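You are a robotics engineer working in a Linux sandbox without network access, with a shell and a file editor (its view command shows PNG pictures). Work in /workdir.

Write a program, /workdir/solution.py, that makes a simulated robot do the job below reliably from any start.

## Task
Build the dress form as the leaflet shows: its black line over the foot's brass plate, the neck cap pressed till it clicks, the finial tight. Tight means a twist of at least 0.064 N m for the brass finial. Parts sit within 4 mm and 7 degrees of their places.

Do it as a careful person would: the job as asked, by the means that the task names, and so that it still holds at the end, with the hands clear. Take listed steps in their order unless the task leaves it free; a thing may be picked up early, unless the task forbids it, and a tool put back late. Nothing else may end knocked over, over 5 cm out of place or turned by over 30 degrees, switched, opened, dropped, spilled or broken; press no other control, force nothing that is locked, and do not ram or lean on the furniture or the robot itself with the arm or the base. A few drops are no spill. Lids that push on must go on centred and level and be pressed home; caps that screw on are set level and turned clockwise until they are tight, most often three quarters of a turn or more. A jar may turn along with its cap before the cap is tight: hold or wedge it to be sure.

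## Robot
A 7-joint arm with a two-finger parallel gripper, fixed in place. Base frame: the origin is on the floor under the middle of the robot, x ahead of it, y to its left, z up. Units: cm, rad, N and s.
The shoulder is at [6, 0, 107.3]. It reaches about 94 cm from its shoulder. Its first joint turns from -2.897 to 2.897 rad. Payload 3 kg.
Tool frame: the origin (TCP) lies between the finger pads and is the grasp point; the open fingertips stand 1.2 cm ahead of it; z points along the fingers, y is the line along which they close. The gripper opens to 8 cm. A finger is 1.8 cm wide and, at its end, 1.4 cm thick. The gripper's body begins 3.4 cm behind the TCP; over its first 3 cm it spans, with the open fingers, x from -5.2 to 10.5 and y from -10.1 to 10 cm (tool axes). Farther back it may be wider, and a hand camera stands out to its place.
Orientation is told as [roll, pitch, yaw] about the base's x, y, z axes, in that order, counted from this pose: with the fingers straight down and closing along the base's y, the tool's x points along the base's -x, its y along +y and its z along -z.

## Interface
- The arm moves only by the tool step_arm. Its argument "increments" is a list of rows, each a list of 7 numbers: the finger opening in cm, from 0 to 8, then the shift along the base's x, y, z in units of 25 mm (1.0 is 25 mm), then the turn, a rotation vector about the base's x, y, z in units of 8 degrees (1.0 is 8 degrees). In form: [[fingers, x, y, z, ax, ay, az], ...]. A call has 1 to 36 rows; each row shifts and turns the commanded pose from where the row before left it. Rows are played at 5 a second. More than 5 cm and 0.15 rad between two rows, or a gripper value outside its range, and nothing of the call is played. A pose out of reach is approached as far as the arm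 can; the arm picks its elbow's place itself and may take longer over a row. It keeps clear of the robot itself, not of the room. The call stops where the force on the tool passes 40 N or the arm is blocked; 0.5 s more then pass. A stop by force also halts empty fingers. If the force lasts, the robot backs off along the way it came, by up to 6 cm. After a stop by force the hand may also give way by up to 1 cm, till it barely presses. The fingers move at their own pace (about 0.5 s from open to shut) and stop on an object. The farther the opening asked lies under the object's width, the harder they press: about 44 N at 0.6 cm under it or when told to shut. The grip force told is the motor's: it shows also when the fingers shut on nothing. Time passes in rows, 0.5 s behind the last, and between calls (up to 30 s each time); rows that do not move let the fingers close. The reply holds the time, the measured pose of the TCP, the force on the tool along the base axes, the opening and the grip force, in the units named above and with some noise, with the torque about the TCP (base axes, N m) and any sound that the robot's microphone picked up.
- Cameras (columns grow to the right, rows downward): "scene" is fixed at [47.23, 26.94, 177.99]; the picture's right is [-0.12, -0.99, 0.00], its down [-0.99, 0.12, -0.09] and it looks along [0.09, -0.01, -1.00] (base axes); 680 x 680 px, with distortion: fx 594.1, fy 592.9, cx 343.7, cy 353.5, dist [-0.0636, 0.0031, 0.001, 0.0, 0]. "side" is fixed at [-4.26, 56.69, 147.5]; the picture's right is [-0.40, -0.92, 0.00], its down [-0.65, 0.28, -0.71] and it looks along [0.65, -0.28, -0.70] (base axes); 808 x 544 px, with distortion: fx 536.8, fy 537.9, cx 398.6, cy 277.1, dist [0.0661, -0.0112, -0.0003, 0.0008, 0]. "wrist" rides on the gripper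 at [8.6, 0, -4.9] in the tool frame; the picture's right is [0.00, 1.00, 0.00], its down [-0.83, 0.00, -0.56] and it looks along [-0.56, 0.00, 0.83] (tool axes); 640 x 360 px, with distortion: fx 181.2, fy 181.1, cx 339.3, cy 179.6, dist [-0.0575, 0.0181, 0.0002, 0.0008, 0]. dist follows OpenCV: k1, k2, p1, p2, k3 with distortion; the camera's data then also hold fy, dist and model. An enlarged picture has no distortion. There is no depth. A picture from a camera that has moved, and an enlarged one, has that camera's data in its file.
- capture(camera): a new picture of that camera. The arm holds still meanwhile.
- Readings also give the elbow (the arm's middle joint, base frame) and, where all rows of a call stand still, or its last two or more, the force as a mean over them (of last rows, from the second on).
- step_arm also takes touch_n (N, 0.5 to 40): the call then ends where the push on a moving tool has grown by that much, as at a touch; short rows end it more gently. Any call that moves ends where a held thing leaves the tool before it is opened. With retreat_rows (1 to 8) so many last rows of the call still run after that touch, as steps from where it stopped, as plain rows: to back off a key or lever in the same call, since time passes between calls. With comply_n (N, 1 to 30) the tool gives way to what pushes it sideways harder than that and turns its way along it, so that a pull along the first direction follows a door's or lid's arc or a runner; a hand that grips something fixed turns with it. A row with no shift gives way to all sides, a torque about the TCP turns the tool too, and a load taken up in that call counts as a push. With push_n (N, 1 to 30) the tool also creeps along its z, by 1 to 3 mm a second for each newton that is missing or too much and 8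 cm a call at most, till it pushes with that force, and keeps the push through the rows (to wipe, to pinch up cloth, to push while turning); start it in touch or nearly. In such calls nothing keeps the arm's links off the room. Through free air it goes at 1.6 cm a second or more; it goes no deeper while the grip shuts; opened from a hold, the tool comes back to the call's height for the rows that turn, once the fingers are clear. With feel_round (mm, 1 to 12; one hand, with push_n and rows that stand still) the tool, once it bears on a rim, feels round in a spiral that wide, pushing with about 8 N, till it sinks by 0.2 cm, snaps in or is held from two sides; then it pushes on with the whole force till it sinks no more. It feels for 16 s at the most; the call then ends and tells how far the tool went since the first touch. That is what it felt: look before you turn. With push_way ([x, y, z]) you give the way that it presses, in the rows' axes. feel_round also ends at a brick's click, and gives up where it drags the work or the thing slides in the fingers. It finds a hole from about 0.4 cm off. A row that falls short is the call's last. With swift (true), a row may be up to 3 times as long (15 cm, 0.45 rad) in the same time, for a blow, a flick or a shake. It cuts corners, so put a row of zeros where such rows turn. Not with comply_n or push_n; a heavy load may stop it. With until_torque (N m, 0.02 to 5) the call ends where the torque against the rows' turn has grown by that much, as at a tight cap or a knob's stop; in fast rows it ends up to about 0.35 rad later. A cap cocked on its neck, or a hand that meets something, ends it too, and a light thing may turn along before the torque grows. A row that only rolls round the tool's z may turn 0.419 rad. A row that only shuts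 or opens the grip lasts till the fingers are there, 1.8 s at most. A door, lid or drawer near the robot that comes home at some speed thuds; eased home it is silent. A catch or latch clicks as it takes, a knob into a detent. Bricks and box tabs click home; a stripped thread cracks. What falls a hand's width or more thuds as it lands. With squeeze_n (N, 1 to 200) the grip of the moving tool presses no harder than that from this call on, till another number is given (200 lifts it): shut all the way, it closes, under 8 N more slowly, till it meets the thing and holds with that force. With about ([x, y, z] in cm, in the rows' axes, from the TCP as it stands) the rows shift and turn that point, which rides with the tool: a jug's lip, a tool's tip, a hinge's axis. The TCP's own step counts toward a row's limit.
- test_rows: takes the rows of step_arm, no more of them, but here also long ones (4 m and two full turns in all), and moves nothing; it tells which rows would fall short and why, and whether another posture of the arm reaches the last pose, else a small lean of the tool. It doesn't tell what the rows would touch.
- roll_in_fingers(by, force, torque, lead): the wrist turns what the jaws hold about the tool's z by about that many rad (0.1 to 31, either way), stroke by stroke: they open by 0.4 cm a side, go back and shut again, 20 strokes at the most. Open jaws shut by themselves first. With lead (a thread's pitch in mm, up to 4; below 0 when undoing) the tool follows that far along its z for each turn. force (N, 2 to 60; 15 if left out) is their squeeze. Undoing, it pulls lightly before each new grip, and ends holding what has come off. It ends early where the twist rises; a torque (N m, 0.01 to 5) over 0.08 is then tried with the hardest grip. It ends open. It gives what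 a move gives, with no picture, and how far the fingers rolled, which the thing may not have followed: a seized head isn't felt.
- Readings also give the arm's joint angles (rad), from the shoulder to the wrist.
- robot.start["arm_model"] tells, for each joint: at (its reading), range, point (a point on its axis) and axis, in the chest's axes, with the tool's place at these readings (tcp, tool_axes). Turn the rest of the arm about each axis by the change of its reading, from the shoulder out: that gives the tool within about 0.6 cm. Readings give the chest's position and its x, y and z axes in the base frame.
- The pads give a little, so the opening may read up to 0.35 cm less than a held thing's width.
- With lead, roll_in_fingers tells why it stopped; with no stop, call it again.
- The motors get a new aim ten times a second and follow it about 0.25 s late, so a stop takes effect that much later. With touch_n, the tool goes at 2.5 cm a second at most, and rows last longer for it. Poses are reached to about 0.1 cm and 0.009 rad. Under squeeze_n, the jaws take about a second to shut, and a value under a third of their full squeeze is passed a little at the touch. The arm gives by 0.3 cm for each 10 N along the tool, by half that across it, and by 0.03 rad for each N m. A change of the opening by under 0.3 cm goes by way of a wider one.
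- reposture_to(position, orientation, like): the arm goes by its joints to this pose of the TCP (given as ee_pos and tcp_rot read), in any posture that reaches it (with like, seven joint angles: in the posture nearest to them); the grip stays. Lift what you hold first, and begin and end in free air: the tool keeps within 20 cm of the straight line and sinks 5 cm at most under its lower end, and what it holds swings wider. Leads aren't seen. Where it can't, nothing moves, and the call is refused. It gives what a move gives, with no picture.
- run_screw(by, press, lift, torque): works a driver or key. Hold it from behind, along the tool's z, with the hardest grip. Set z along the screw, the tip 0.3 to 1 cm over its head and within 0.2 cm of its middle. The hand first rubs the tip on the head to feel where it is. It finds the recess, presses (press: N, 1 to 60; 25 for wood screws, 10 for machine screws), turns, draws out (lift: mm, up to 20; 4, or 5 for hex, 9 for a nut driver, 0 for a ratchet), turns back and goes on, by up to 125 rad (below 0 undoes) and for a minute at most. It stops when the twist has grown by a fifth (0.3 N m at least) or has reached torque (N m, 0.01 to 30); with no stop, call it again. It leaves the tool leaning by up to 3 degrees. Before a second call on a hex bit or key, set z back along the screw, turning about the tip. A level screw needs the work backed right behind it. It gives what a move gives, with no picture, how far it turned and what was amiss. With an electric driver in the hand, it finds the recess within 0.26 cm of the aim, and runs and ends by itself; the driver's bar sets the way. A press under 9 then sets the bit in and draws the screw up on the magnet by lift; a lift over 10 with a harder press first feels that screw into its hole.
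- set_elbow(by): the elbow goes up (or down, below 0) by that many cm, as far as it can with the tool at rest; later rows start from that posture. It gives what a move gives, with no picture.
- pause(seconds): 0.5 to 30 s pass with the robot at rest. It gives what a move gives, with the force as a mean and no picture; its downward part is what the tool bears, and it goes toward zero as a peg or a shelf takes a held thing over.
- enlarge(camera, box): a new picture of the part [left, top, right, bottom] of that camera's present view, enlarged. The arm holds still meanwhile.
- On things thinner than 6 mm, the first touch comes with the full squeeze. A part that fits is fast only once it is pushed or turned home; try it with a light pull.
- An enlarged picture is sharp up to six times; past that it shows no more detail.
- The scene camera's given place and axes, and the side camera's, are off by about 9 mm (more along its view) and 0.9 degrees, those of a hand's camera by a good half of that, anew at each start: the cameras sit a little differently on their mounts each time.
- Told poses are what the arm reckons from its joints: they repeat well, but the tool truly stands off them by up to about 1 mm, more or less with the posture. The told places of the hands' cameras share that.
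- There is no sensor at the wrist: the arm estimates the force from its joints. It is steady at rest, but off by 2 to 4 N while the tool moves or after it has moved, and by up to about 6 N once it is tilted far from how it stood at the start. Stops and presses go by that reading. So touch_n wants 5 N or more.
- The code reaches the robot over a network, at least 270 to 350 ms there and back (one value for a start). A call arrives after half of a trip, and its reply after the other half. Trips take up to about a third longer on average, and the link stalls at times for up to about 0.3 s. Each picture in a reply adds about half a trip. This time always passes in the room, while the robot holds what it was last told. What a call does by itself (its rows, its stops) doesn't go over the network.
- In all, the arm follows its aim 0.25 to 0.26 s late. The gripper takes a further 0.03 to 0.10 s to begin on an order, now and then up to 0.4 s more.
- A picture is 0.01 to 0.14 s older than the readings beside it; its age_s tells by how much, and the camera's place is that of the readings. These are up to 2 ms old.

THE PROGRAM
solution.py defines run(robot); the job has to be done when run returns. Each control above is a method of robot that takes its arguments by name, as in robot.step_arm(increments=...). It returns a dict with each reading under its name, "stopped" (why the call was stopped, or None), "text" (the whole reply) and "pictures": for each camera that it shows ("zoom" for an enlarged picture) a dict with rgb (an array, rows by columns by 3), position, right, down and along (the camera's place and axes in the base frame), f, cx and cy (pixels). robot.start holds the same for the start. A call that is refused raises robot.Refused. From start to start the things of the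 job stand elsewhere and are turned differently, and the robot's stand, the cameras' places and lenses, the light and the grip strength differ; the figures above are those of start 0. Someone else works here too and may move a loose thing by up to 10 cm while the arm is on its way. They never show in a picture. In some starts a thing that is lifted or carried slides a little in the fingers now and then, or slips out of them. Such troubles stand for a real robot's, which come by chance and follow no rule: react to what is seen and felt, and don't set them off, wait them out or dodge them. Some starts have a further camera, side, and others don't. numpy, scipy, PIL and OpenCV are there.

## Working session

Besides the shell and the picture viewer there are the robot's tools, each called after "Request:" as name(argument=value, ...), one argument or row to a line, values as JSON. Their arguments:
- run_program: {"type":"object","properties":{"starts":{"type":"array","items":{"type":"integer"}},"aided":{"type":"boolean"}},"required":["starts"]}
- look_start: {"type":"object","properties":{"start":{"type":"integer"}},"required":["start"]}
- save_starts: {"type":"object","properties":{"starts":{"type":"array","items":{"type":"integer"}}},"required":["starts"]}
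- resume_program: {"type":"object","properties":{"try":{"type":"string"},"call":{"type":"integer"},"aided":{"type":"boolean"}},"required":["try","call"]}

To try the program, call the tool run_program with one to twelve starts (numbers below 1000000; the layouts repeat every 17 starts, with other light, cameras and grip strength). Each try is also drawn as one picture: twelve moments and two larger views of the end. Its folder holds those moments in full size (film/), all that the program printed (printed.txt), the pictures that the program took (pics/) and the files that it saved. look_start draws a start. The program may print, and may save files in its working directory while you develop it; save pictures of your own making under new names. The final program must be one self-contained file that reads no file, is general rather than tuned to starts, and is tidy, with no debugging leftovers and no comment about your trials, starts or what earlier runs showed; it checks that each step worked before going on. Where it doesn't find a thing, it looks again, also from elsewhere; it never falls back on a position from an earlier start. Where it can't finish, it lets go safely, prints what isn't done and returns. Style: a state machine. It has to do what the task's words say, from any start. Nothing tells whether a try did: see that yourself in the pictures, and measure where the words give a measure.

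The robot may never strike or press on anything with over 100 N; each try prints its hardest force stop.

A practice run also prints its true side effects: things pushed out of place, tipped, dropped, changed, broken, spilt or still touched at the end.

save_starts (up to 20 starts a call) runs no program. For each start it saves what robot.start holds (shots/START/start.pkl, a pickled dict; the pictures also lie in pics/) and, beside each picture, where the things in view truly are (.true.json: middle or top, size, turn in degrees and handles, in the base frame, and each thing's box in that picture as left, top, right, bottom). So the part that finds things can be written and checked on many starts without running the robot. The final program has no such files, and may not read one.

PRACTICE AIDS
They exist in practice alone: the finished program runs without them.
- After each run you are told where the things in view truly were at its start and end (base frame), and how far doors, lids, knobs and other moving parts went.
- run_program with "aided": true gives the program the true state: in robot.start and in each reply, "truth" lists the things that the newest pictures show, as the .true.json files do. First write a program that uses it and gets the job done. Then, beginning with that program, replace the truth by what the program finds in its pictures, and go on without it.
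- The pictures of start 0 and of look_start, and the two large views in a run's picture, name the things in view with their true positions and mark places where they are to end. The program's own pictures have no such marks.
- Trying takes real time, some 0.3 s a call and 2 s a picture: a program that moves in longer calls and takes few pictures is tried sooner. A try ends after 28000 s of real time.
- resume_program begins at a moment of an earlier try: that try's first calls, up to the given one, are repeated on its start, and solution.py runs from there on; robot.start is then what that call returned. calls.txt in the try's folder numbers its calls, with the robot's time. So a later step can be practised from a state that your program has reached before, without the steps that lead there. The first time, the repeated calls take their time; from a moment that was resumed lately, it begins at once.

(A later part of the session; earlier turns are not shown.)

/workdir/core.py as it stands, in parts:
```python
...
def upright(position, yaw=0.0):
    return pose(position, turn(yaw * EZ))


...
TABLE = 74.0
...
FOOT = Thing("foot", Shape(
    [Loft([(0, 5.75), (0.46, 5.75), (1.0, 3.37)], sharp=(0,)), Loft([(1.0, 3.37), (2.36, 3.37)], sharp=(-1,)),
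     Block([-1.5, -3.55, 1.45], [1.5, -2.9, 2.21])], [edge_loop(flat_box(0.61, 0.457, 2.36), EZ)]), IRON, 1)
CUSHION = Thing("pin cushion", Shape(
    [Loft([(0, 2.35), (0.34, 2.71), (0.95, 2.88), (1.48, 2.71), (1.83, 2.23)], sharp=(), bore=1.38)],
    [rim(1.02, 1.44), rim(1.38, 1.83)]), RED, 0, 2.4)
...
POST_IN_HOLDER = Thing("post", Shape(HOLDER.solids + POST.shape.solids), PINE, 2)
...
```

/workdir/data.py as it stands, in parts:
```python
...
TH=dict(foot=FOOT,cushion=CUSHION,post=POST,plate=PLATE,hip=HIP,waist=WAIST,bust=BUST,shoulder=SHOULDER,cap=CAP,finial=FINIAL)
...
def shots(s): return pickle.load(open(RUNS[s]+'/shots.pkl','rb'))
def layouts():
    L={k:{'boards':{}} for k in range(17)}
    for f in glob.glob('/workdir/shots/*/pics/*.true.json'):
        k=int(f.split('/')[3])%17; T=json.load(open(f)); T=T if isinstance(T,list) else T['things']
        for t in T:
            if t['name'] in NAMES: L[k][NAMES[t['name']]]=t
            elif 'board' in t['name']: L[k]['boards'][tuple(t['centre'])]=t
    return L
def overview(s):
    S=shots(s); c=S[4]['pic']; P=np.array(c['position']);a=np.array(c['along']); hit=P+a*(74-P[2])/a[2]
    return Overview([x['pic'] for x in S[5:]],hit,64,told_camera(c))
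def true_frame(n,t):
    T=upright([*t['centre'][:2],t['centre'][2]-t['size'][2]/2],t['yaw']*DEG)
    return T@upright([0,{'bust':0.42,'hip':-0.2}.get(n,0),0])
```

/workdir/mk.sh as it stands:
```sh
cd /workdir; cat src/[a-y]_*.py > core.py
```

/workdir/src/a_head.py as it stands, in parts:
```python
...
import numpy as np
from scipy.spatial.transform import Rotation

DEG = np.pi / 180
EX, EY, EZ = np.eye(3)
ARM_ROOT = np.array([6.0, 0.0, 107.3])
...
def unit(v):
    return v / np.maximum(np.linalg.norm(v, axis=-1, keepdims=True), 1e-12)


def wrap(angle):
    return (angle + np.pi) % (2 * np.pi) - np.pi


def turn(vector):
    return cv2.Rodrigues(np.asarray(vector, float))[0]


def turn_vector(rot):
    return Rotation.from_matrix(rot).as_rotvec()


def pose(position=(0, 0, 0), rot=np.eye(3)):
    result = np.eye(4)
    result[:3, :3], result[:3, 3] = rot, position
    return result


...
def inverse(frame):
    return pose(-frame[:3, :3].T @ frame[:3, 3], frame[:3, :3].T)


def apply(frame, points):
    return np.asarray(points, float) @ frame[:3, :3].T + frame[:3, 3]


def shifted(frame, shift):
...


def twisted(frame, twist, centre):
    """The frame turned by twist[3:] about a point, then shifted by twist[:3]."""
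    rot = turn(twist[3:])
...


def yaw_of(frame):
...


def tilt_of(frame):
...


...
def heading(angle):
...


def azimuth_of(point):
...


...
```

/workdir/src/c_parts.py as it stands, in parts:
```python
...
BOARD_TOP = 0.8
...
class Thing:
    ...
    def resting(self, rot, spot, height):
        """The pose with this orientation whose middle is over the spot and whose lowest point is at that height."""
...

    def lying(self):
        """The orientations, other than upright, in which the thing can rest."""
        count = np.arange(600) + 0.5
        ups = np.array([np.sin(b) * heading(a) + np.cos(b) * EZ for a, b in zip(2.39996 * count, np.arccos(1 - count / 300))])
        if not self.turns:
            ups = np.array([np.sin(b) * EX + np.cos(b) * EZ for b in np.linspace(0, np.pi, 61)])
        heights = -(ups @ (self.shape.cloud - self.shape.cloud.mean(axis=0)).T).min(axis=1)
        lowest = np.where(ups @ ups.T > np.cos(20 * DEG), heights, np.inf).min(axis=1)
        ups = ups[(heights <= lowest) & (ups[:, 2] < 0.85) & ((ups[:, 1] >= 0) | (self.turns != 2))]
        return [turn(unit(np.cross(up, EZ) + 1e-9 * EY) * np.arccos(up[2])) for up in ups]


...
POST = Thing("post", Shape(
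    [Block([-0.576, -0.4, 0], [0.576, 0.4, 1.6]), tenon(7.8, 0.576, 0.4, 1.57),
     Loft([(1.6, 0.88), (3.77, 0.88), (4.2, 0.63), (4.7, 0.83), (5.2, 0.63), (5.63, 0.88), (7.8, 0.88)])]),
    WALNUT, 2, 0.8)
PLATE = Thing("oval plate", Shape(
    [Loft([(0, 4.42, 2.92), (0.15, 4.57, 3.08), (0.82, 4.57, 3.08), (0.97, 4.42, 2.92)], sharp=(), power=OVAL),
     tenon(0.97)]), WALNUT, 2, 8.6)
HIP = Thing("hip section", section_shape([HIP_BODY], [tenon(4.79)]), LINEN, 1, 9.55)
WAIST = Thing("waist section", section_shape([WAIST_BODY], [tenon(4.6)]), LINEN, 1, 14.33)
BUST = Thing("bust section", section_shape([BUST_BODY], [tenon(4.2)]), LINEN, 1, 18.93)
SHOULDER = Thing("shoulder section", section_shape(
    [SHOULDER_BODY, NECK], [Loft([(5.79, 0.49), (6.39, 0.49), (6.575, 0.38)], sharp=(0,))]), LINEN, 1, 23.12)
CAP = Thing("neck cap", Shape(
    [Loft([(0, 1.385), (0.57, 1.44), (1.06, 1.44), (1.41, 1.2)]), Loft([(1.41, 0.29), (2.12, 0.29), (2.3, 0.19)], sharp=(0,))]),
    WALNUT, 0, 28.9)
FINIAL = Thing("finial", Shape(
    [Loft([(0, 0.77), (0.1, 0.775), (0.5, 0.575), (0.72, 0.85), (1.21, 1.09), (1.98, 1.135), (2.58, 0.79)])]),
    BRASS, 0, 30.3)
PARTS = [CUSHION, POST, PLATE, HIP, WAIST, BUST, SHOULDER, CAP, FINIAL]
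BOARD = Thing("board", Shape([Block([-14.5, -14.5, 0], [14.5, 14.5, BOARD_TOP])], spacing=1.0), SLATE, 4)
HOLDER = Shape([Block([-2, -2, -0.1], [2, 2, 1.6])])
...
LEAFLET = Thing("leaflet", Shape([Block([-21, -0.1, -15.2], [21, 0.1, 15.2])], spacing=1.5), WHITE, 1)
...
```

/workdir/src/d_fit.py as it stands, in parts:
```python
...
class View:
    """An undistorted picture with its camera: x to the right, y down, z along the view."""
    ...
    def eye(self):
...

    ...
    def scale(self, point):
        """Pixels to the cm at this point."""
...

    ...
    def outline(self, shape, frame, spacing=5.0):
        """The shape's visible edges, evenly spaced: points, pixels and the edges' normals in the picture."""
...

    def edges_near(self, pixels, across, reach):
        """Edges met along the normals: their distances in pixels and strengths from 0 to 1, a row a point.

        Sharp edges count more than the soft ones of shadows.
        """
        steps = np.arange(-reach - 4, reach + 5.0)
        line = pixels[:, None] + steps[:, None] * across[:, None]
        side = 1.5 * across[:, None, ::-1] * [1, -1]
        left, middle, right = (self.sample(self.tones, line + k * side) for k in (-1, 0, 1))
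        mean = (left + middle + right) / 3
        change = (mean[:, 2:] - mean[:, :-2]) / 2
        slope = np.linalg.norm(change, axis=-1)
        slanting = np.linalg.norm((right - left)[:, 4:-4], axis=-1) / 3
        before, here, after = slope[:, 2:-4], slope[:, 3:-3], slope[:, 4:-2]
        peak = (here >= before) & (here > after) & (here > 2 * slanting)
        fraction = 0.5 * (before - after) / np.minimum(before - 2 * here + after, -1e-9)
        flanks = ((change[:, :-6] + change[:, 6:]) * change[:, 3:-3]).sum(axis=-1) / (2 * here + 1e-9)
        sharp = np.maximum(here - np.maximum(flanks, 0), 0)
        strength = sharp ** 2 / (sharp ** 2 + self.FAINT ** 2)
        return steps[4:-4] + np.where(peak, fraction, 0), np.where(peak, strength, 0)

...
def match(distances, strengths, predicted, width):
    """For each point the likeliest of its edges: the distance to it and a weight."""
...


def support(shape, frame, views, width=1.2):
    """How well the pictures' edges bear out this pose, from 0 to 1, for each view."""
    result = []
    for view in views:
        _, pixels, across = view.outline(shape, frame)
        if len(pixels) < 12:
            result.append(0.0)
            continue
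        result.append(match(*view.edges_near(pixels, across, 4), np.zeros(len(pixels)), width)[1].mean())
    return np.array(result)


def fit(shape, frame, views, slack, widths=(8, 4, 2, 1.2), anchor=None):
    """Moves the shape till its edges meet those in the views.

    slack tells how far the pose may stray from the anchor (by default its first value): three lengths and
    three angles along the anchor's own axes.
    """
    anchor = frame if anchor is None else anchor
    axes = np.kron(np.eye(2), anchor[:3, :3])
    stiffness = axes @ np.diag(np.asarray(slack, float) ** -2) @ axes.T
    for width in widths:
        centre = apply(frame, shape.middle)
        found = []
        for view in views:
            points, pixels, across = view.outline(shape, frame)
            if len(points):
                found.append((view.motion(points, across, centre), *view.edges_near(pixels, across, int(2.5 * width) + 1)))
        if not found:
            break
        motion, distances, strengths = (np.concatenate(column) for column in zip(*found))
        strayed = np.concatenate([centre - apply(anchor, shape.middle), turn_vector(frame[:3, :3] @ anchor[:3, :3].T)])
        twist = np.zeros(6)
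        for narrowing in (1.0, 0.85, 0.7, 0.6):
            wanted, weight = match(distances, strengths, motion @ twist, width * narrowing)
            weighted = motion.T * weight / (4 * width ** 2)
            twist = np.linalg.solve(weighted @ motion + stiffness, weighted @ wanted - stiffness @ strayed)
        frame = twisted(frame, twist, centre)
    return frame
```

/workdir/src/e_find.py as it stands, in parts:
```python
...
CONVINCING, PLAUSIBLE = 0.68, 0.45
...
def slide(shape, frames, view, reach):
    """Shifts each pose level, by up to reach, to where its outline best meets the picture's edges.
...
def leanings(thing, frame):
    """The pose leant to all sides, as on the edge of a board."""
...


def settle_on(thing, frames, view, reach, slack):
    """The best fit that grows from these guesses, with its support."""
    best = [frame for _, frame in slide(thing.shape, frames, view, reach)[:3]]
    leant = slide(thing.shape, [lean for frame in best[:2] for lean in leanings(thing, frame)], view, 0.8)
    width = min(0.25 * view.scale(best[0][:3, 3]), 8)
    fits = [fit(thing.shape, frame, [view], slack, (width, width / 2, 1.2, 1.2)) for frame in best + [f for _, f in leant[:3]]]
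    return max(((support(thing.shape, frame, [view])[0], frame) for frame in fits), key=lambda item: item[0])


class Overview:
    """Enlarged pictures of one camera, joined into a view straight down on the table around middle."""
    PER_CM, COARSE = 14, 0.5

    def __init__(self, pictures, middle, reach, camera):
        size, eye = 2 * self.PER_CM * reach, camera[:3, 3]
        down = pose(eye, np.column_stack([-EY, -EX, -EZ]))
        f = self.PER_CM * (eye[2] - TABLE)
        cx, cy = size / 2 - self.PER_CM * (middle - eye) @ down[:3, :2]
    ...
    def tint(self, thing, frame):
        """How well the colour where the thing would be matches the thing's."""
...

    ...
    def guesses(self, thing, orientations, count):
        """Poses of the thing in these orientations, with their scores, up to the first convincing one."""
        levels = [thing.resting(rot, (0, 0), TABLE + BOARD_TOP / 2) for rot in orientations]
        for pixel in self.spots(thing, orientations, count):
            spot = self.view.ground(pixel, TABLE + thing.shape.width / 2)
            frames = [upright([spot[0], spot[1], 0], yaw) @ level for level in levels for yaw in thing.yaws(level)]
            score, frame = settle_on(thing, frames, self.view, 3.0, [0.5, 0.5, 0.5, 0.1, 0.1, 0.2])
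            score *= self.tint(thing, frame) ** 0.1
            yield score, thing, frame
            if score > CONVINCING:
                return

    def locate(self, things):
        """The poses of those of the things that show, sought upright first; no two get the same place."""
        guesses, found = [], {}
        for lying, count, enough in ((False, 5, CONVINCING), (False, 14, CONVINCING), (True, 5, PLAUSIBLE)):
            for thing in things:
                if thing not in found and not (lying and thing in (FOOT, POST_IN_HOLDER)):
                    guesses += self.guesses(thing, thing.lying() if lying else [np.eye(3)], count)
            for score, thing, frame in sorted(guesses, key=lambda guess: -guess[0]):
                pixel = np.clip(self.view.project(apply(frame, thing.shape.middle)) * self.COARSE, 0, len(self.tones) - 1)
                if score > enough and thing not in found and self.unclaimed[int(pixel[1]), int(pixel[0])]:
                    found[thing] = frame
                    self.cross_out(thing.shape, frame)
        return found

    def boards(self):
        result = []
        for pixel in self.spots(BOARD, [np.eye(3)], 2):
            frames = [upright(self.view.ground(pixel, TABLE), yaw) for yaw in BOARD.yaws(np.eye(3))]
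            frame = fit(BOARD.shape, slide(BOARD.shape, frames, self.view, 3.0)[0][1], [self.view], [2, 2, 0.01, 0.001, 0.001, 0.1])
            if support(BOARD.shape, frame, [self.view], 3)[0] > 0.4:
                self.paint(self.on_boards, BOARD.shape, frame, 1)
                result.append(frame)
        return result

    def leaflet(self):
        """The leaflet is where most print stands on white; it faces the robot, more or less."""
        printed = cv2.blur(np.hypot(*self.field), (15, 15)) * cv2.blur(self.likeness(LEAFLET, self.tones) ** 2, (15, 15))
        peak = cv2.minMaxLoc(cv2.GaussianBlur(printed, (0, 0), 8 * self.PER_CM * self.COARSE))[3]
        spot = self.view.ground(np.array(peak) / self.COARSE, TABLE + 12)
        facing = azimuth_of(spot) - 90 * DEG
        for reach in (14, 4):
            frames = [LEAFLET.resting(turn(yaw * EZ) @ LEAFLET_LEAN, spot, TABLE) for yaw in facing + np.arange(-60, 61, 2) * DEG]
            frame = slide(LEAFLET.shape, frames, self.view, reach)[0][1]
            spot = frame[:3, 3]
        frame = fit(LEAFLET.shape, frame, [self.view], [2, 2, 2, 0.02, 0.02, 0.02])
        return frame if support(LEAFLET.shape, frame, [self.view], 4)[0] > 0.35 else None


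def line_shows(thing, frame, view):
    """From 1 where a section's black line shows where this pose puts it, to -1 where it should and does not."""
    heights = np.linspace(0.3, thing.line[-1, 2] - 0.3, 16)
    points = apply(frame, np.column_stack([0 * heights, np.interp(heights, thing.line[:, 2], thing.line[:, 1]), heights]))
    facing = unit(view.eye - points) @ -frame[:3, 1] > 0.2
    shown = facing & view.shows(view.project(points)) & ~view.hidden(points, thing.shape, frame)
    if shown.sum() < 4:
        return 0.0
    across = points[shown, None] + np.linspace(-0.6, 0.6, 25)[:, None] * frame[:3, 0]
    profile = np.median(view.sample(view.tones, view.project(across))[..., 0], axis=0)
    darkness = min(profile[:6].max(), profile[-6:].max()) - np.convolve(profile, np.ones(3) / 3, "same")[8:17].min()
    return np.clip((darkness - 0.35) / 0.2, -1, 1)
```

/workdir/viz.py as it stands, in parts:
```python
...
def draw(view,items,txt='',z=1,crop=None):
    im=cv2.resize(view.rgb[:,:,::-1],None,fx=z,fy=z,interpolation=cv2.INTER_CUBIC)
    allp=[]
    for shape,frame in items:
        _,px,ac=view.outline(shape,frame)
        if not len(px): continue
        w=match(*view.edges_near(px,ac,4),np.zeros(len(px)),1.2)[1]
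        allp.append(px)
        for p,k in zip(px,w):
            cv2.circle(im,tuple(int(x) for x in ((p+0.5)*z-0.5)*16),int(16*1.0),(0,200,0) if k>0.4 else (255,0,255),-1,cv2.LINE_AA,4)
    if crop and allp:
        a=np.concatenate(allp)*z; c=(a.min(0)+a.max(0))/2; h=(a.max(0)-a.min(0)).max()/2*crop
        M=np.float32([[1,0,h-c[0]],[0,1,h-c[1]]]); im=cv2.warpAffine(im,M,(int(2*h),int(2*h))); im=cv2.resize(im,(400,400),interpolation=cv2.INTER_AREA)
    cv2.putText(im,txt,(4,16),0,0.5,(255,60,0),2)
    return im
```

```bash
cd /workdir; python3 - <<'E'
s=open('src/e_find.py').read()
s=s.replace("return np.clip((darkness - 0.35) / 0.2, -1, 1)","return np.clip((darkness - 0.27) / 0.15, -1, 1)")
s=s.replace("            score *= self.tint(thing, frame) ** 0.1\n","            score *= self.tint(thing, frame) ** 0.1 * (1 if tilt_of(frame) < 40 * DEG else 0.85)\n")
s=s.replace("thing in (FOOT, POST_IN_HOLDER))","thing in (FOOT, CUSHION, POST_IN_HOLDER))")
i=s.index('def settle_on('); j=s.index('class Overview')
s=s[:i]+'''def settle_on(thing, frames, views, reach):
    """The best fit that grows from these guesses, with its support."""
    best = [frame for _, frame in slide(thing.shape, frames, views[0], reach)[:3]]
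    leant = slide(thing.shape, [lean for frame in best[:2] for lean in leanings(thing, frame)], views[0], 0.8)
    fits = [fit(thing.shape, frame, views, [0.5, 0.5, 0.5, 0.1, 0.1, 0.2], 0.3) for frame in best + [f for _, f in leant[:3]]]
    return max(((support(thing.shape, frame, views).mean(), frame) for frame in fits), key=lambda item: item[0])


'''+s[j:]
s=s.replace("settle_on(thing, frames, self.view, 3.0, [0.5, 0.5, 0.5, 0.1, 0.1, 0.2])","settle_on(thing, frames, [self.view], 3.0)")
s=s.replace("[self.view], [2, 2, 0.01, 0.001, 0.001, 0.1])","[self.view], [2, 2, 0.01, 0.001, 0.001, 0.1], 0.6)").replace("[2, 2, 2, 0.02, 0.02, 0.02])","[2, 2, 2, 0.02, 0.02, 0.02], 0.6)")
open('src/e_find.py','w').write(s)
s=open('src/d_fit.py').read()
s=s.replace("def fit(shape, frame, views, slack, widths=(8, 4, 2, 1.2), anchor=None):","""def narrowing_widths(view, frame, error):
    \"\"\"Search widths in pixels, from one that spans this error down to the finest.\"\"\"
    widest = max(error * view.scale(frame[:3, 3]), 2.0)
    return [*np.geomspace(widest, 1.2, int(np.log2(widest)) + 2), 1.2]


def fit(shape, frame, views, slack, error, anchor=None):""")
s=s.replace('''    """Moves the shape till its edges meet those in the views.
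''','''    """Moves the shape, from a pose that is off by about error, till its edges meet those in the views.
''').replace("    for width in widths:\n        centre","    for width in narrowing_widths(views[0], frame, error):\n        centre")
s+='''

def calibrate(shape, frame, views):
    """Fits a level thing on the table and the error in the mount of the camera that took the views.

    Gives the thing's pose and the true camera's pose in the frame of the told one.
    """
    told, mount = [view.camera for view in views], np.eye(4)
    stiffness = np.array([3, 3, 0.05, 0.002, 0.002, 1] + [0.6] * 3 + [0.012] * 3) ** -2.0
    for width in narrowing_widths(views[0], frame, 0.8) + [1.2] * 2:
        strayed = np.r_[0, 0, frame[2, 3] - TABLE, np.cross(EZ, frame[:3, 2]), mount[:3, 3], turn_vector(mount[:3, :3])]
        matrix, wanted = np.diag(stiffness), -stiffness * strayed
        for view in views:
            points, pixels, across = view.outline(shape, frame)
            distances, weight = match(*view.edges_near(pixels, across, int(2.5 * width) + 1), np.zeros(len(points)), width)
            motion = np.hstack([view.motion(points, across, frame[:3, 3]),
                                -view.motion(points, across, view.eye) @ np.kron(np.eye(2), view.camera[:3, :3])])
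            weighted = motion.T * weight / (4 * width ** 2)
            matrix, wanted = matrix + weighted @ motion, wanted + weighted @ distances
        change = np.linalg.solve(matrix, wanted)
        frame, mount = twisted(frame, change[:6], frame[:3, 3]), mount @ pose(change[6:9], turn(change[9:]))
        for view, camera in zip(views, told):
            view.camera = camera @ mount
    return frame, mount
'''
open('src/d_fit.py','w').write(s)
E
cat > src/f_plan.py <<'E'
# ---------------------------------------------------------------- the arm and the room

DOWN = np.diag([-1.0, 1.0, -1.0])
WRIST_MIDDLE = 45 * DEG


def tool_rot(yaw, pitch=0.0):
    """Fingers down with the camera looking along yaw; a pitch over zero raises the camera's side."""
    return turn(yaw * EZ) @ turn(pitch * EY) @ DOWN


def yaw_and_lean(tool):
    """The tool's yaw, counted so that the wrist can turn between any two, and its lean as a turn vector."""
    middle = azimuth_of(tool[:3, 3]) + WRIST_MIDDLE
    yaw = middle + wrap(yaw_of(tool[:3, :3] @ DOWN) - middle)
    return yaw, turn_vector(tool[:3, :3] @ tool_rot(yaw).T)


def between(start, end, step=3.0, angle=0.12):
    """Evenly spaced tool poses after start, up to end."""
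    (yaw_a, lean_a), (yaw_b, lean_b) = yaw_and_lean(start), yaw_and_lean(end)
    shift = end[:3, 3] - start[:3, 3]
    count = int(max(np.linalg.norm(shift) / step, np.linalg.norm([yaw_b - yaw_a, *(lean_b - lean_a)]) / angle)) + 1
    return [pose(start[:3, 3] + k * shift, turn(lean_a + k * (lean_b - lean_a)) @ tool_rot(yaw_a + k * (yaw_b - yaw_a)))
            for k in np.arange(1, count + 1) / count]


def finger_blocks(opening, inset=0.0):
    half = opening / 2
    return [block for s in (-1, 1) for block in (([-0.9, s * half, -0.9], [0.9, s * (half + 1.4), 1.2]),
                                                 ([-1.1, s * (half + inset), -3.4], [1.1, s * (half + 2.6), -0.9]))]


class Arm:
    """The joints that reach a tool pose, with the elbow up."""

    def __init__(self, start):
        model = start["arm_model"]
        chest = pose(start["chest position"], np.transpose(start["chest axes"]))
        self.home, (self.low, self.high) = np.array(model["at"]), np.transpose(model["range"])
        self.points, self.axes = apply(chest, model["point"]), unit(np.array(model["axis"])) @ chest[:3, :3].T
        self.tool = chest @ pose(model["tcp"], Rotation.from_matrix(np.transpose(model["tool_axes"])).as_matrix())

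    def place(self, joints):
        """For rows of joint angles: points on the joints' axes, the axes, and the tool's places and orientations."""
        rot, shift, points, axes = np.eye(3), np.zeros((len(joints), 3)), [], []
        for point, axis, angles in zip(self.points, self.axes, (joints - self.home).T):
            points.append(rot @ point + shift)
            axes.append(rot @ axis + 0 * shift)
            rot = rot @ Rotation.from_rotvec(angles[:, None] * axis).as_matrix()
            shift = points[-1] - rot @ point
        return np.stack(points, 1), np.stack(axes, 1), rot @ self.tool[:3, 3] + shift, rot @ self.tool[:3, :3]

    def solve(self, tools):
        """Joint angles for each pose, and how far they stay from their limits; below zero if out of reach."""
        tools = np.array(tools)
        joints = np.array([[azimuth_of(t[:3, 3]), 0.4, 0, 1.8, 0, 0.95, azimuth_of(t[:3, 3]) - yaw_and_lean(t)[0]] for t in tools])
        low, high = np.maximum(self.low, [-3, -2, -3, 0.55, -3, 0.15, -4]), self.high
        for _ in range(24):
            points, axes, place, rot = self.place(joints)
            error = np.hstack([(tools[:, :3, 3] - place) / 30, turn_vector(tools[:, :3, :3] @ rot.transpose(0, 2, 1))])
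            slopes = np.concatenate([np.cross(axes, place[:, None] - points) / 30, axes], axis=2) * [[1], [1], [0.2], [1], [1], [1], [1]]
            step = (slopes @ np.linalg.solve(slopes.transpose(0, 2, 1) @ slopes + 1e-3 * np.eye(6), error[..., None]))[..., 0]
            step[:, 2] *= 0.2
            joints = np.clip(joints + step / np.maximum(np.abs(step).max(axis=1, keepdims=True) / 0.4, 1), low, high)
        spare = np.minimum(joints - low, high - joints).min(axis=1)
        return joints, np.where(np.linalg.norm(error, axis=1) < 0.004, spare, -1.0)

    def balls(self, joints):
        """Centres of balls that hold the forearm and the wrist, and their radii."""
        points, axes, place, rot = self.place(joints)
        forearm = [points[:, 4] - back * axes[:, 4] for back in (0, 7, 14, 21, 28, 35)]
        wrist = [place - back * rot[:, :, 2] for back in (15, 21, 26)]
        return np.stack(forearm + wrist, 1), np.array([9.5, 9, 8, 7, 7, 8, 8, 6.5, 6.5])


class Room:
    """What the arm must keep clear of.

    Gaps are told as shares of the gap that each piece of the robot likes to keep: 1 is ample, 0 is a touch.
    """
    BODY = [([-5.2, -10.1, -11], [3.2, 10.1, -3.4]), ([3.2, -3, -8.5], [10.5, 3, -3.4])]

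    def __init__(self, arm, bodies):
        self.arm = arm
        self.points = np.concatenate([apply(frame, shape.cloud) for shape, frame in bodies])
        self.tree = cKDTree(self.points)

    def gaps(self, tools, opening, load=None):
        """The narrowest gap at each tool pose; load is the cloud of a held thing in the tool's frame."""
        joints, spare = self.arm.solve(tools)
        centres, radii = self.arm.balls(joints)
        result = ((self.tree.query(centres)[0] - radii).min(axis=1) / 3).clip(max=1)
        blocks = np.array(finger_blocks(opening) + self.BODY)
        middles, halves = blocks.mean(axis=1), np.abs(blocks[:, 1] - blocks[:, 0]) / 2
        liked = np.array([0.4, 0.8, 0.4, 0.8, 2.0, 2.0])
        for i in np.flatnonzero((spare >= 0) & (result > 0)):
            tool = tools[i]
            near = apply(inverse(tool), self.points[np.abs(self.points - tool[:3, 3]).max(axis=1) < 18])
            outside = np.maximum(np.abs(near[:, None] - middles) - halves, 0)
            to_things = np.sqrt((outside ** 2).sum(axis=2).min(axis=0, initial=99))
            to_table = apply(tool, middles)[:, 2] - halves @ np.abs(tool[2, :3]) - TABLE
            result[i] = min(result[i], (np.minimum(to_things, 3 * to_table) / liked).min())
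            if load is not None:
                points = apply(tool, load)
                result[i] = min(result[i], (self.tree.query(points, distance_upper_bound=3)[0].min() - 0.4) / 1.6,
                                points[:, 2].min() - TABLE)
        return np.where(spare >= 0, result, -1.0), joints, spare

    def route(self, start, goal, opening, load=None):
        """The shortest of some simple ways between two tool poses that keeps clear, as close poses; or None."""
        def raised(tool, height, inward):
            return shifted(tool, max(height - tool[2, 3], 0) * EZ - inward * heading(azimuth_of(tool[:3, 3])))

        ways = [[start, goal]]
        for height, inward in itertools.product((max(start[2, 3], goal[2, 3]), 94, 101, 108, 116, 124), (0, 8, 20, 32)):
            first, last = raised(start, height, inward), raised(goal, height, inward)
            ways += [[start, first, goal], [start, last, goal], [start, first, last, goal],
                     [start, raised(start, height, 0), first, last, raised(goal, height, 0), goal]]
        ways.sort(key=lambda way: sum(np.linalg.norm(a[:3, 3] - b[:3, 3]) + 2 for a, b in zip(way, way[1:])))
        ends = self.gaps([start, goal], opening, load)[0].clip(-1, 1)
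        for way, share in [(way, 0.9) for way in ways] + [(way, 0.4) for way in ways]:
            poses = [p for a, b in zip(way, way[1:]) if not np.allclose(a, b) for p in between(a, b)] or [goal]
            places = np.array([p[:3, 3] for p in poses])
            if np.hypot(*(places - ARM_ROOT)[:, :2].T).min() < 28:
                continue
            needed = np.minimum(*(gap + np.linalg.norm(places - end[:3, 3], axis=1) / 8 for gap, end in zip(ends, (start, goal))))
            gaps, joints, _ = self.gaps(poses, opening, load)
            if np.all(gaps >= share * needed.clip(max=1) - 0.01) and np.abs(np.diff(joints, axis=0)).max(initial=0) < 0.6:
                return poses
        return None
E
sed -i 's/^from scipy.spatial.transform import Rotation/from scipy.spatial import cKDTree\nfrom scipy.spatial.transform import Rotation/' src/a_head.py; sh mk.sh
cat > t11.py <<'E'
from data import *
import time
np.set_printoptions(precision=2,suppress=True,linewidth=200)
st=pickle.load(open('shots/7/start.pkl','rb')); arm=Arm(st)
for run in ['007_start7','008_start4']:
    S=pickle.load(open(f'runs/{run}/shots.pkl','rb'))[::3]
    tools=[pose(s['p'],s['R']) for s in S]; t=time.time(); q,sp=arm.solve(tools); print(time.time()-t)
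    qs=np.array([s['q'] for s in S]); pw=arm.place(q)[0]; pt=arm.place(qs)
    for i,s in enumerate(S[:16]): print(qs[i],q[i]-qs[i],sp[i].round(2),'wrist',np.linalg.norm(pw[i,4]-pt[0][i,4]).round(1),'fk',np.linalg.norm(pt[2][i]-s['p']).round(2))
P2,poses2,cams2=pickle.load(open('b2.pkl','rb'))
for run in ['006_start7','008_start4','008_start15','008_start11']:
    S=[s for s in pickle.load(open(f'runs/{run}/shots.pkl','rb')) if s['tag']=='dress form foot']
    for sub in (S,S[:4],S[:3],S[-3:]):
        vs=[View(s['pic']) for s in sub]; T=poses2[run,'dress form foot']
        T1,m=calibrate(FOOT.shape,shifted(T,[.3,-.3,0]),vs); e=inverse(cams2[run])@m
        print(run,len(sub),(T1-T)[:3,3],e[:3,3],turn_vector(e[:3,:3])/DEG,support(FOOT.shape,T1,vs),np.round([yaw_of(s['R']@DOWN)/DEG for s in sub]))
E
python3 t11.py
```

```text
0.00838923454284668
[ 0.66  0.39  0.01  2.66 -0.04  0.1   0.03] [ 0.01 -0.   -0.01  0.    0.02  0.05 -0.02] -1.0 wrist 0.2 fk 0.05
[ 0.54  0.73 -0.05  1.8   0.06  0.61 -0.41] [-0.05 -0.    0.05  0.   -0.06 -0.    0.04] 0.46 wrist 0.4 fk 0.14
[ 0.55  0.25  0.25  2.06 -0.07  0.85 -1.52] [ 0.24 -0.01 -0.25  0.    0.08 -0.   -0.06] 0.7 wrist 0.4 fk 0.07
[ 1.45 -0.04 -1.01  2.54  2.4   1.44 -2.74] [-1.02  0.02  1.02  0.    0.02  0.02  0.02] 0.45 wrist 0.2 fk 0.08
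[ 0.37  0.6   0.12  1.85 -0.1   0.68  0.92] [ 0.11 -0.01 -0.12  0.    0.11 -0.   -0.07] 0.53 wrist 0.5 fk 0.15
[ 0.7   0.1   0.53  2.27 -0.07  0.79  0.8 ] [ 0.53 -0.01 -0.53  0.    0.07 -0.   -0.05] 0.63 wrist 0.5 fk 0.07
[ 0.21  0.56  0.3   1.84 -0.22  0.77 -2.13] [ 0.27 -0.02 -0.3   0.    0.23 -0.01 -0.14] 0.61 wrist 1.2 fk 0.12
[ 0.28  1.16 -0.1   0.9   0.1   1.09  0.26] [-0.05 -0.    0.1   0.   -0.1  -0.    0.04] 0.35 wrist 0.3 fk 0.06
[ 0.85 -0.02 -0.41  2.54  2.41  1.46 -2.73] [-0.42  0.    0.42  0.    0.    0.01  0.01] 0.45 wrist 0.0 fk 0.07
[ 0.21  0.44  0.31  1.81 -0.17  0.92 -2.16] [ 0.28 -0.02 -0.31  0.    0.17 -0.01 -0.1 ] 0.76 wrist 0.9 fk 0.08
[ 1.11 -0.03 -0.68  2.55  2.4   1.46 -2.74] [-0.69  0.01  0.69  0.    0.01  0.01  0.01] 0.45 wrist 0.1 fk 0.02
[ 0.3   0.45  0.21  1.8  -0.12  0.91 -2.2 ] [ 0.19 -0.01 -0.21  0.    0.11 -0.   -0.07] 0.76 wrist 0.7 fk 0.04
[ 0.03  0.49 -0.01  1.42  0.01  1.23 -1.91] [-0.01 -0.    0.01 -0.   -0.01  0.    0.  ] 0.87 wrist 0.1 fk 0.06
[ 0.29  0.36  0.22  1.75 -0.09  1.05  0.93] [ 0.2  -0.01 -0.22  0.    0.09 -0.   -0.06] 0.9 wrist 0.4 fk 0.08
[ 0.58  0.42  0.34  2.37 -0.35  0.41 -2.13] [ 0.39 -0.03 -0.34  0.01  0.35 -0.03 -0.25] 0.23 wrist 2.2 fk 0.04
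[ 0.48 -0.1  -0.03  2.54  2.41  1.4  -2.67] [-0.04 -0.    0.04  0.    0.    0.    0.  ] 0.45 wrist 0.0 fk 0.05
0.008193731307983398Traceback (most recent call last):
  File "/workdir/t11.py", line 8, in <module>
    qs=np.array([s['q'] for s in S]); pw=arm.place(q)[0]; pt=arm.place(qs)
                 ~^^^^^
KeyError: 'q'
```

```bash
cd /workdir; sed -i 's/\[-3, -2, -3, 0.55, -3, 0.15, -4\]/[-3, -2, -3, 0.55, -3, -1, -4]/' src/f_plan.py; sh mk.sh; sed -i "s/for run in \['007_start7','008_start4'\]:/for run in []:/" t11.py; python3 t11.py
```

```text
006_start7 4 [0.01 0.   0.01] [-0.    0.02  0.05] [0.07 0.01 0.  ] [0.79 0.78 0.8  0.79] [-42.  28.  98. 178.]
006_start7 4 [0.01 0.   0.01] [-0.    0.02  0.05] [0.07 0.01 0.  ] [0.79 0.78 0.8  0.79] [-42.  28.  98. 178.]
006_start7 3 [0. 0. 0.] [-0.06  0.05  0.07] [ 0.16  0.13 -0.06] [0.78 0.8  0.8 ] [-42.  28.  98.]
006_start7 3 [ 0.01 -0.01  0.01] [0.11 0.01 0.04] [ 0.06 -0.24  0.26] [0.79 0.8  0.79] [ 28.  98. 178.]
008_start4 6 [ 0.   -0.    0.03] [ 0.03  0.03 -0.04] [ 0.03 -0.04  0.  ] [0.75 0.73 0.84 0.79 0.78 0.72] [ -19.   30.   81.  110.  165. -130.]
008_start4 4 [-0.   -0.01  0.02] [ 0.    0.   -0.02] [ 0.01  0.01 -0.12] [0.76 0.74 0.85 0.8 ] [-19.  30.  81. 110.]
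008_start4 3 [ 0.02 -0.03 -0.04] [0.01 0.01 0.05] [ 0.06 -0.07 -0.17] [0.77 0.74 0.85] [-19.  30.  81.]
008_start4 3 [0.   0.02 0.01] [ 0.    0.01 -0.05] [ 0.03 -0.05  0.18] [0.82 0.77 0.75] [ 110.  165. -130.]
008_start15 6 [ 0.   -0.01  0.03] [ 0.11  0.08 -0.04] [ 0.18 -0.23  0.19] [0.75 0.75 0.85 0.78 0.75 0.81] [ -42.    8.   58.   88.  143. -152.]
008_start15 4 [0.01 0.01 0.04] [ 0.17  0.09 -0.03] [ 0.16 -0.34  0.31] [0.76 0.77 0.88 0.8 ] [-42.   8.  58.  88.]
008_start15 3 [ 0.02 -0.01  0.01] [0.16 0.09 0.01] [ 0.19 -0.36  0.17] [0.76 0.78 0.88] [-42.   8.  58.]
008_start15 3 [-0.01 -0.    0.02] [-0.03  0.07 -0.06] [0.18 0.05 0.25] [0.81 0.74 0.81] [  88.  143. -152.]
008_start11 6 [ 0.  0. -0.] [-0.03  0.    0.01] [ 0.    0.09 -0.03] [0.81 0.81 0.89 0.82 0.8  0.77] [ -56.   -6.   43.   74.  129. -167.]
008_start11 4 [ 0.    0.   -0.01] [-0.    0.04  0.02] [ 0.08  0.03 -0.04] [0.83 0.8  0.9  0.82] [-56.  -6.  43.  74.]
008_start11 3 [ 0.01 -0.   -0.02] [-0.03  0.03  0.04] [ 0.06  0.09 -0.16] [0.84 0.82 0.9 ] [-56.  -6.  43.]
008_start11 3 [ 0.03 -0.02 -0.01] [ 0.13 -0.06 -0.02] [-0.07 -0.31  0.38] [0.84 0.8  0.77] [  74.  129. -167.]
```

```bash
cd /workdir; python3 - <<'E'
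s=open('src/d_fit.py').read()
i=s.index('def support('); j=s.index('def calibrate(')
s=s[:i]+'''def support(shape, frame, views, tolerance=0.05):
    """How well the pictures' edges bear out this pose, from 0 to 1, for each view."""
    result = []
    for view in views:
        _, pixels, across = view.outline(shape, frame)
        width = max(tolerance * view.scale(frame[:3, 3]), 1.2)
        result.append(match(*view.edges_near(pixels, across, width), np.zeros(len(pixels)), width)[1].mean()
                      if len(pixels) >= 12 else 0.0)
    return np.array(result)


def narrowing_widths(view, frame, error):
    """Search widths in pixels, from one that spans this error down to the finest."""
    scale = view.scale(frame[:3, 3])
    widest, finest = max(error * scale, 2.0), max(0.03 * scale, 1.2)
    return [*np.geomspace(widest, finest, int(np.log2(widest / finest)) + 2), finest]


def fit(shape, frame, views, slack, error, pivot=None):
    """Moves the shape, from a pose that is off by about error, till its edges meet those in the views.

    slack tells how far it may move: three lengths and three angles along and about the axes of the pivot,
    which by default are the shape's own, through its middle.
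    """
    back = inverse(frame)
    pivot = frame @ pose(shape.middle) if pivot is None else pivot
    axes = np.kron(np.eye(2), pivot[:3, :3])
    stiffness = axes @ np.diag(np.asarray(slack, float) ** -2) @ axes.T
    for width in narrowing_widths(views[0], frame, error):
        centre = apply(frame @ back, pivot[:3, 3])
        found = []
        for view in views:
            points, pixels, across = view.outline(shape, frame)
            if len(points):
                found.append((view.motion(points, across, centre), *view.edges_near(pixels, across, width)))
        if not found:
            break
        motion, distances, strengths = (np.concatenate(column) for column in zip(*found))
        strayed = np.concatenate([centre - pivot[:3, 3], turn_vector((frame @ back)[:3, :3])])
        twist = np.zeros(6)
        for narrowing in (1.0, 0.85, 0.7, 0.6):
            wanted, weight = match(distances, strengths, motion @ twist, width * narrowing)
            weighted = motion.T * weight / (4 * width ** 2)
            twist = np.linalg.solve(weighted @ motion + stiffness, weighted @ wanted - stiffness @ strayed)
        frame = twisted(frame, twist, centre)
    return frame


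'''+s[j:]
s=s.replace("def edges_near(self, pixels, across, reach):","def edges_near(self, pixels, across, width):").replace("        steps = np.arange(-reach - 4, reach + 5.0)\n","        reach = int(2.5 * width) + 5\n        steps = np.arange(-reach, reach + 1.0)\n")
s=s.replace("view.edges_near(pixels, across, int(2.5 * width) + 1)","view.edges_near(pixels, across, width)").replace("narrowing_widths(views[0], frame, 0.8) + [1.2] * 2","narrowing_widths(views[0], frame, 0.8) + [1.5] * 2")
open('src/d_fit.py','w').write(s)
s=open('src/e_find.py').read()
s=s.replace("[self.view], 3)[0] > 0.4","[self.view], 0.2)[0] > 0.4").replace("[self.view], 4)[0] > 0.35","[self.view], 0.3)[0] > 0.35")
s+='''

def rightway(thing, frame, views):
    """A section's pose, or the same turned front to back, as its black line tells; and how clearly it tells."""
    other = twisted(frame, np.r_[0, 0, 0, np.pi * frame[:3, 2]], apply(frame, (thing.shape.low + thing.shape.high) / 2))
    frames = [frame, fit(thing.shape, other, views, [0.5, 0.5, 0.3, 0.05, 0.05, 0.1], 0.3)]
    merits = [sum(line_shows(thing, f, view) for view in views) + 3 * support(thing.shape, f, views).mean() for f in frames]
    return frames[int(np.argmax(merits))], abs(merits[0] - merits[1])


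def recognise(thing, rough, views, reach):
    """The thing's pose in close views, within reach of a rough one, with its support."""
    middle = apply(rough, thing.shape.middle)
    spins = np.arange(0, 360, 180 * max(thing.turns, 1)) + [[-12], [0], [12]] if thing.turns else np.zeros(1)
    frames = [twisted(rough, np.r_[0, 0, 0, spin * DEG * rough[:3, 2]], middle) for spin in spins.ravel()]
    results = [settle_on(thing, frames, views, reach)]
    if results[0][0] < CONVINCING or tilt_of(results[0][1]) > 40 * DEG:
        for rot, height in itertools.product([np.eye(3)] + thing.lying(), (TABLE, TABLE + BOARD_TOP)):
            frames = [thing.resting(turn(yaw * EZ) @ rot, middle, height) for yaw in thing.yaws(rot)]
            results.append(settle_on(thing, frames, views, reach))
    return max(results, key=lambda item: item[0] - 0.04 * (tilt_of(item[1]) > 40 * DEG))


def in_hand(thing, expected, view):
    """A held thing's pose in the tool's frame, with its support. It can only have slid between the pads."""
    def refined(frame, error):
        frame = fit(thing.shape, frame, [view], [0.15, 0.03, 0.2, 0.012, 0.04, 0.03], error, view.tool)
        return support(thing.shape, frame, [view])[0], inverse(view.tool) @ frame

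    results = [refined(view.tool @ expected, 0.15)]
    if results[0][0] < CONVINCING:
        frames = [view.tool @ pose((x, 0, z), turn(pitch * DEG * EY)) @ expected for x, z, pitch in itertools.product(
            (-0.5, 0, 0.5), (-0.4, 0, 0.4, 0.8, 1.2), (-36, -27, -18, -9, 0, 9, 18, 27, 36))]
        frames.sort(key=lambda frame: -support(thing.shape, frame, [view], 0.15)[0])
        results += [(score - 0.03, held) for score, held in (refined(frame, 0.25) for frame in frames[:5])]
    return max(results, key=lambda item: item[0])
'''
s=s.replace(" and not (lying and thing in (FOOT, CUSHION, POST_IN_HOLDER)):\n                    guesses += self.guesses(thing, thing.lying() if lying else [np.eye(3)], count)"," and (thing.lying() or not lying):\n                    guesses += self.guesses(thing, thing.lying() if lying else [np.eye(3)], count)")
open('src/e_find.py','w').write(s)
s=open('src/c_parts.py').read()
s=s.replace('''        """The orientations, other than upright, in which the thing can rest."""
''','''        """The orientations, other than upright, in which the thing can rest."""
        if self not in PARTS or self is CUSHION:
            return []
''')
s+='''

class Joint:
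    """How a part is held and joined.

    It is gripped where it is so wide along its x and its y, with the fingertips just over the height floor.
    It is lowered through entry onto its seat, where it rests proud by so much till it is pressed or screwed.
    """

    def __init__(self, widths, floor, entry, proud=0.0):
        self.widths, self.floor, self.entry, self.proud = widths, floor, entry, proud


JOINTS = {
    CUSHION: Joint((5.7, 5.7), 0.05, 0.3),
    POST: Joint((None, 0.8), 7.8, 3.5),
    PLATE: Joint((2.33, 1.55), 0.97, 1.6),
    HIP: Joint((2.33, 1.55), 4.79, 1.95),
    WAIST: Joint((2.33, 1.55), 4.6, 1.95),
    BUST: Joint((2.33, 1.55), 4.2, 1.95),
    SHOULDER: Joint((2.6, 2.6), 3.95, 1.95),
    CAP: Joint((2.8, 2.8), 0.0, 0.8, 0.2),
    FINIAL: Joint((2.2, 2.2), 0.35, 0.9, 0.6),
}
'''
open('src/c_parts.py','w').write(s)
s=open('viz.py').read().replace("view.edges_near(px,ac,4)","view.edges_near(px,ac,1.5)").replace("np.zeros(len(px)),1.2)","np.zeros(len(px)),1.5)"); open('viz.py','w').write(s)
E
cat >> src/f_plan.py <<'E'


class Grip:
    """A tool pose in a part's frame, the part's width between the pads there, and a cost."""

    def __init__(self, part, yaw, pitch):
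        joint = JOINTS[part]
        across_x = bool(part.turns) and abs(np.sin(yaw)) > 0.5
        height = joint.floor + 0.13 + 1.2 * np.cos(min(abs(pitch), 37 * DEG)) + 0.9 * np.sin(min(abs(pitch), 37 * DEG))
        self.tool, self.width = pose((0, 0, height), tool_rot(yaw, pitch)), joint.widths[0 if across_x else 1]
        self.cost = abs(pitch) / (25 * DEG) + 0.3 * across_x + 0.3 * (pitch != 0)

    @property
    def opening(self):
        return min(self.width + 2.2, 8.0)


def grips_of(part):
    yaws = np.arange(0, 360, 90 if part.turns else 15) * DEG
    grips = [Grip(part, yaw, pitch * DEG) for yaw in yaws for pitch in (0, 12, -12, 24, -24, 36, -36, 48, -48, 60, -60, 75, -75, 90, -90)]
    return [grip for grip in grips if grip.width]


def strain(room, tools, opening, offsets):
    """A cost for working at each of these tool poses and at their offset twins; infinite if that cannot be done."""
    poses = [offset(tool) for tool in tools for offset in (lambda t: t, *offsets)]
    gaps, joints, spare = room.gaps(poses, opening)
    gaps, spare = gaps.reshape(len(tools), -1).min(axis=1), spare.reshape(len(tools), -1).min(axis=1)
    cost = 4 * (1 - gaps) ** 2 + 20 * np.maximum(0.25 - spare, 0) ** 2
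    return np.where((gaps > 0.1) & (spare > 0.04), cost, np.inf)


def backed_off(tool):
    return tool @ pose((0, 0, -4.5))


def arrival(tool):
    """Over the place where a part is let go, and aside so that the camera sees that place past the part."""
    return shifted(tool, 7 * EZ - 5 * unit(tool[:3, 0] * [1, 1, 0]))


def best_release(room, grip, goals):
    """The cheapest of these places for a part in this grip: the cost and the place."""
    costs = strain(room, [goal @ grip.tool for goal in goals], grip.opening, (backed_off, arrival))
    costs += [0.1 * abs(yaw_and_lean(goal @ grip.tool)[0] - azimuth_of(goal[:3, 3])) for goal in goals]
    return costs.min(), goals[costs.argmin()]


def best_grip(room, part, frame, goals, limit=np.inf):
    """The cheapest grip that takes the part from its pose to one of the goals: the cost and the grip."""
    grips = [(grip.cost + np.arccos(-(frame @ grip.tool)[2, 2]) / (60 * DEG), grip) for grip in grips_of(part)]
    best = limit, None
    for cost, grip in sorted(grips, key=lambda item: item[0]):
        if cost < best[0] and (frame @ grip.tool)[2, 2] < -0.3:
            cost += strain(room, [frame @ grip.tool], grip.opening, (backed_off,))[0]
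            if cost < best[0]:
                best = min(best, (cost + best_release(room, grip, goals)[0], grip), key=lambda item: item[0])
    return best
E
sh mk.sh; cat > t12.py <<'E'
from data import *
import time
out=pickle.load(open('top_truth.pkl','rb')); L=layouts()
st=pickle.load(open('shots/7/start.pkl','rb')); arm=Arm(st)
import os
if not os.path.exists('worlds.pkl'):
    W={}
    for s in range(102,119):
        o=overview(s); sh=out[s]['foot'][0][:3,3]-true_frame('foot',L[s%17]['foot'])[:3,3]; sh[2]=0
        w={'leaflet':shifted(o.leaflet(),-sh),'boards':[shifted(b,-sh) for b in o.boards()]}
        for n,t in TH.items():
            T=shifted(out[s][n][0],-sh); tr=L[s%17][n]
            if tr['tilt']<2: T=upright([T[0,3],T[1,3],tr['foot_top_z'][0]],yaw_of(T))
            else: T=shifted(T,(tr['centre'][2]-apply(T,t.shape.middle)[2])*EZ)
            w[n]=T
        W[s%17]=w
    pickle.dump(W,open('worlds.pkl','wb'))
W=pickle.load(open('worlds.pkl','rb'))
for k in sorted(W):
    w=W[k]; pl={t:w[n] for n,t in TH.items()}; fx=[(LEAFLET.shape,w['leaflet']),(HOLDER,w['post'])]+[(BOARD.shape,b) for b in w['boards']]
    line=[]; t0=time.time(); F=w['foot']
    for p in PARTS:
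        room=Room(arm,fx+[(t.shape,f) for t,f in pl.items() if t is not p])
        goals=[F@upright([0,0,p.seat],y) for y in np.arange(0,2*np.pi-.01,2*np.pi/(p.turns or 24))]
        c,g=best_grip(room,p,pl[p],goals)
        line.append('%s:'%p.name[:4]+('NONE' if g is None else '%.1f/%d'%(c,np.round(np.arcsin(g.tool[2,0])/DEG))))
        pl[p]=goals[0]
    print(k,' '.join(line),round(time.time()-t0),flush=True)
E
python3 t12.py
```

```text
0 pin :1.2/0 post:0.1/0 oval:0.1/0 hip :0.4/0 wais:0.1/0 bust:0.1/0 shou:NONE neck:0.0/0 fini:2.6/36 4
1 pin :0.0/0 post:0.1/0 oval:0.3/0 hip :NONE wais:0.1/0 bust:0.1/0 shou:1.0/-12 neck:0.1/0 fini:0.6/0 6
2 pin :0.0/0 post:0.0/0 oval:0.0/0 hip :0.9/12 wais:1.6/24 bust:0.0/0 shou:0.0/0 neck:1.8/0 fini:1.8/24 4
3 pin :1.7/0 post:0.1/0 oval:0.3/0 hip :0.1/0 wais:0.1/0 bust:0.1/0 shou:0.2/0 neck:NONE fini:0.0/0 4
4 pin :1.5/-12 post:0.1/0 oval:0.6/0 hip :0.4/0 wais:0.1/0 bust:0.1/0 shou:NONE neck:2.2/-24 fini:0.0/0 3
5 pin :0.0/0 post:0.1/0 oval:0.3/0 hip :1.0/12 wais:0.3/0 bust:0.1/0 shou:0.1/0 neck:0.0/0 fini:0.0/0 4
6 pin :1.2/0 post:0.0/0 oval:0.0/0 hip :0.2/0 wais:0.0/0 bust:0.0/0 shou:1.2/12 neck:1.8/-12 fini:4.0/36 4
7 pin :0.0/0 post:0.1/0 oval:0.1/0 hip :0.1/0 wais:0.1/0 bust:0.1/0 shou:0.1/0 neck:0.0/0 fini:0.0/0 5
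8 pin :1.2/0 post:0.1/0 oval:0.3/0 hip :1.1/-12 wais:0.1/0 bust:0.1/0 shou:0.4/0 neck:NONE fini:0.0/0 3
9 pin :1.2/0 post:0.0/0 oval:0.0/0 hip :1.4/-12 wais:0.2/0 bust:0.9/0 shou:0.4/0 neck:1.4/12 fini:0.0/0 4
10 pin :1.5/24 post:0.1/0 oval:0.3/0 hip :0.1/0 wais:0.1/0 bust:0.1/0 shou:0.1/0 neck:1.3/12 fini:0.0/0 5
11 pin :1.2/0 post:0.1/0 oval:0.1/0 hip :0.1/0 wais:0.3/0 bust:0.3/0 shou:0.1/0 neck:1.8/0 fini:0.0/0 4
12 pin :0.2/0 post:0.1/0 oval:0.6/0 hip :0.1/0 wais:0.1/0 bust:0.1/0 shou:0.1/0 neck:0.0/0 fini:0.0/0 4
13 pin :1.1/12 post:0.1/0 oval:0.3/0 hip :0.2/0 wais:0.1/0 bust:1.4/12 shou:0.9/0 neck:1.7/-12 fini:1.7/24 4
14 pin :1.2/0 post:0.1/0 oval:0.1/0 hip :0.2/0 wais:1.4/-12 bust:1.5/12 shou:0.1/0 neck:1.8/0 fini:0.0/0 5
15 pin :0.0/0 post:0.0/0 oval:0.0/0 hip :0.1/0 wais:0.0/0 bust:0.0/0 shou:0.0/0 neck:4.9/36 fini:0.0/0 4
16 pin :1.2/0 post:0.1/0 oval:0.1/0 hip :0.4/0 wais:0.4/0 bust:0.8/0 shou:0.2/0 neck:1.8/24 fini:NONE 4
```

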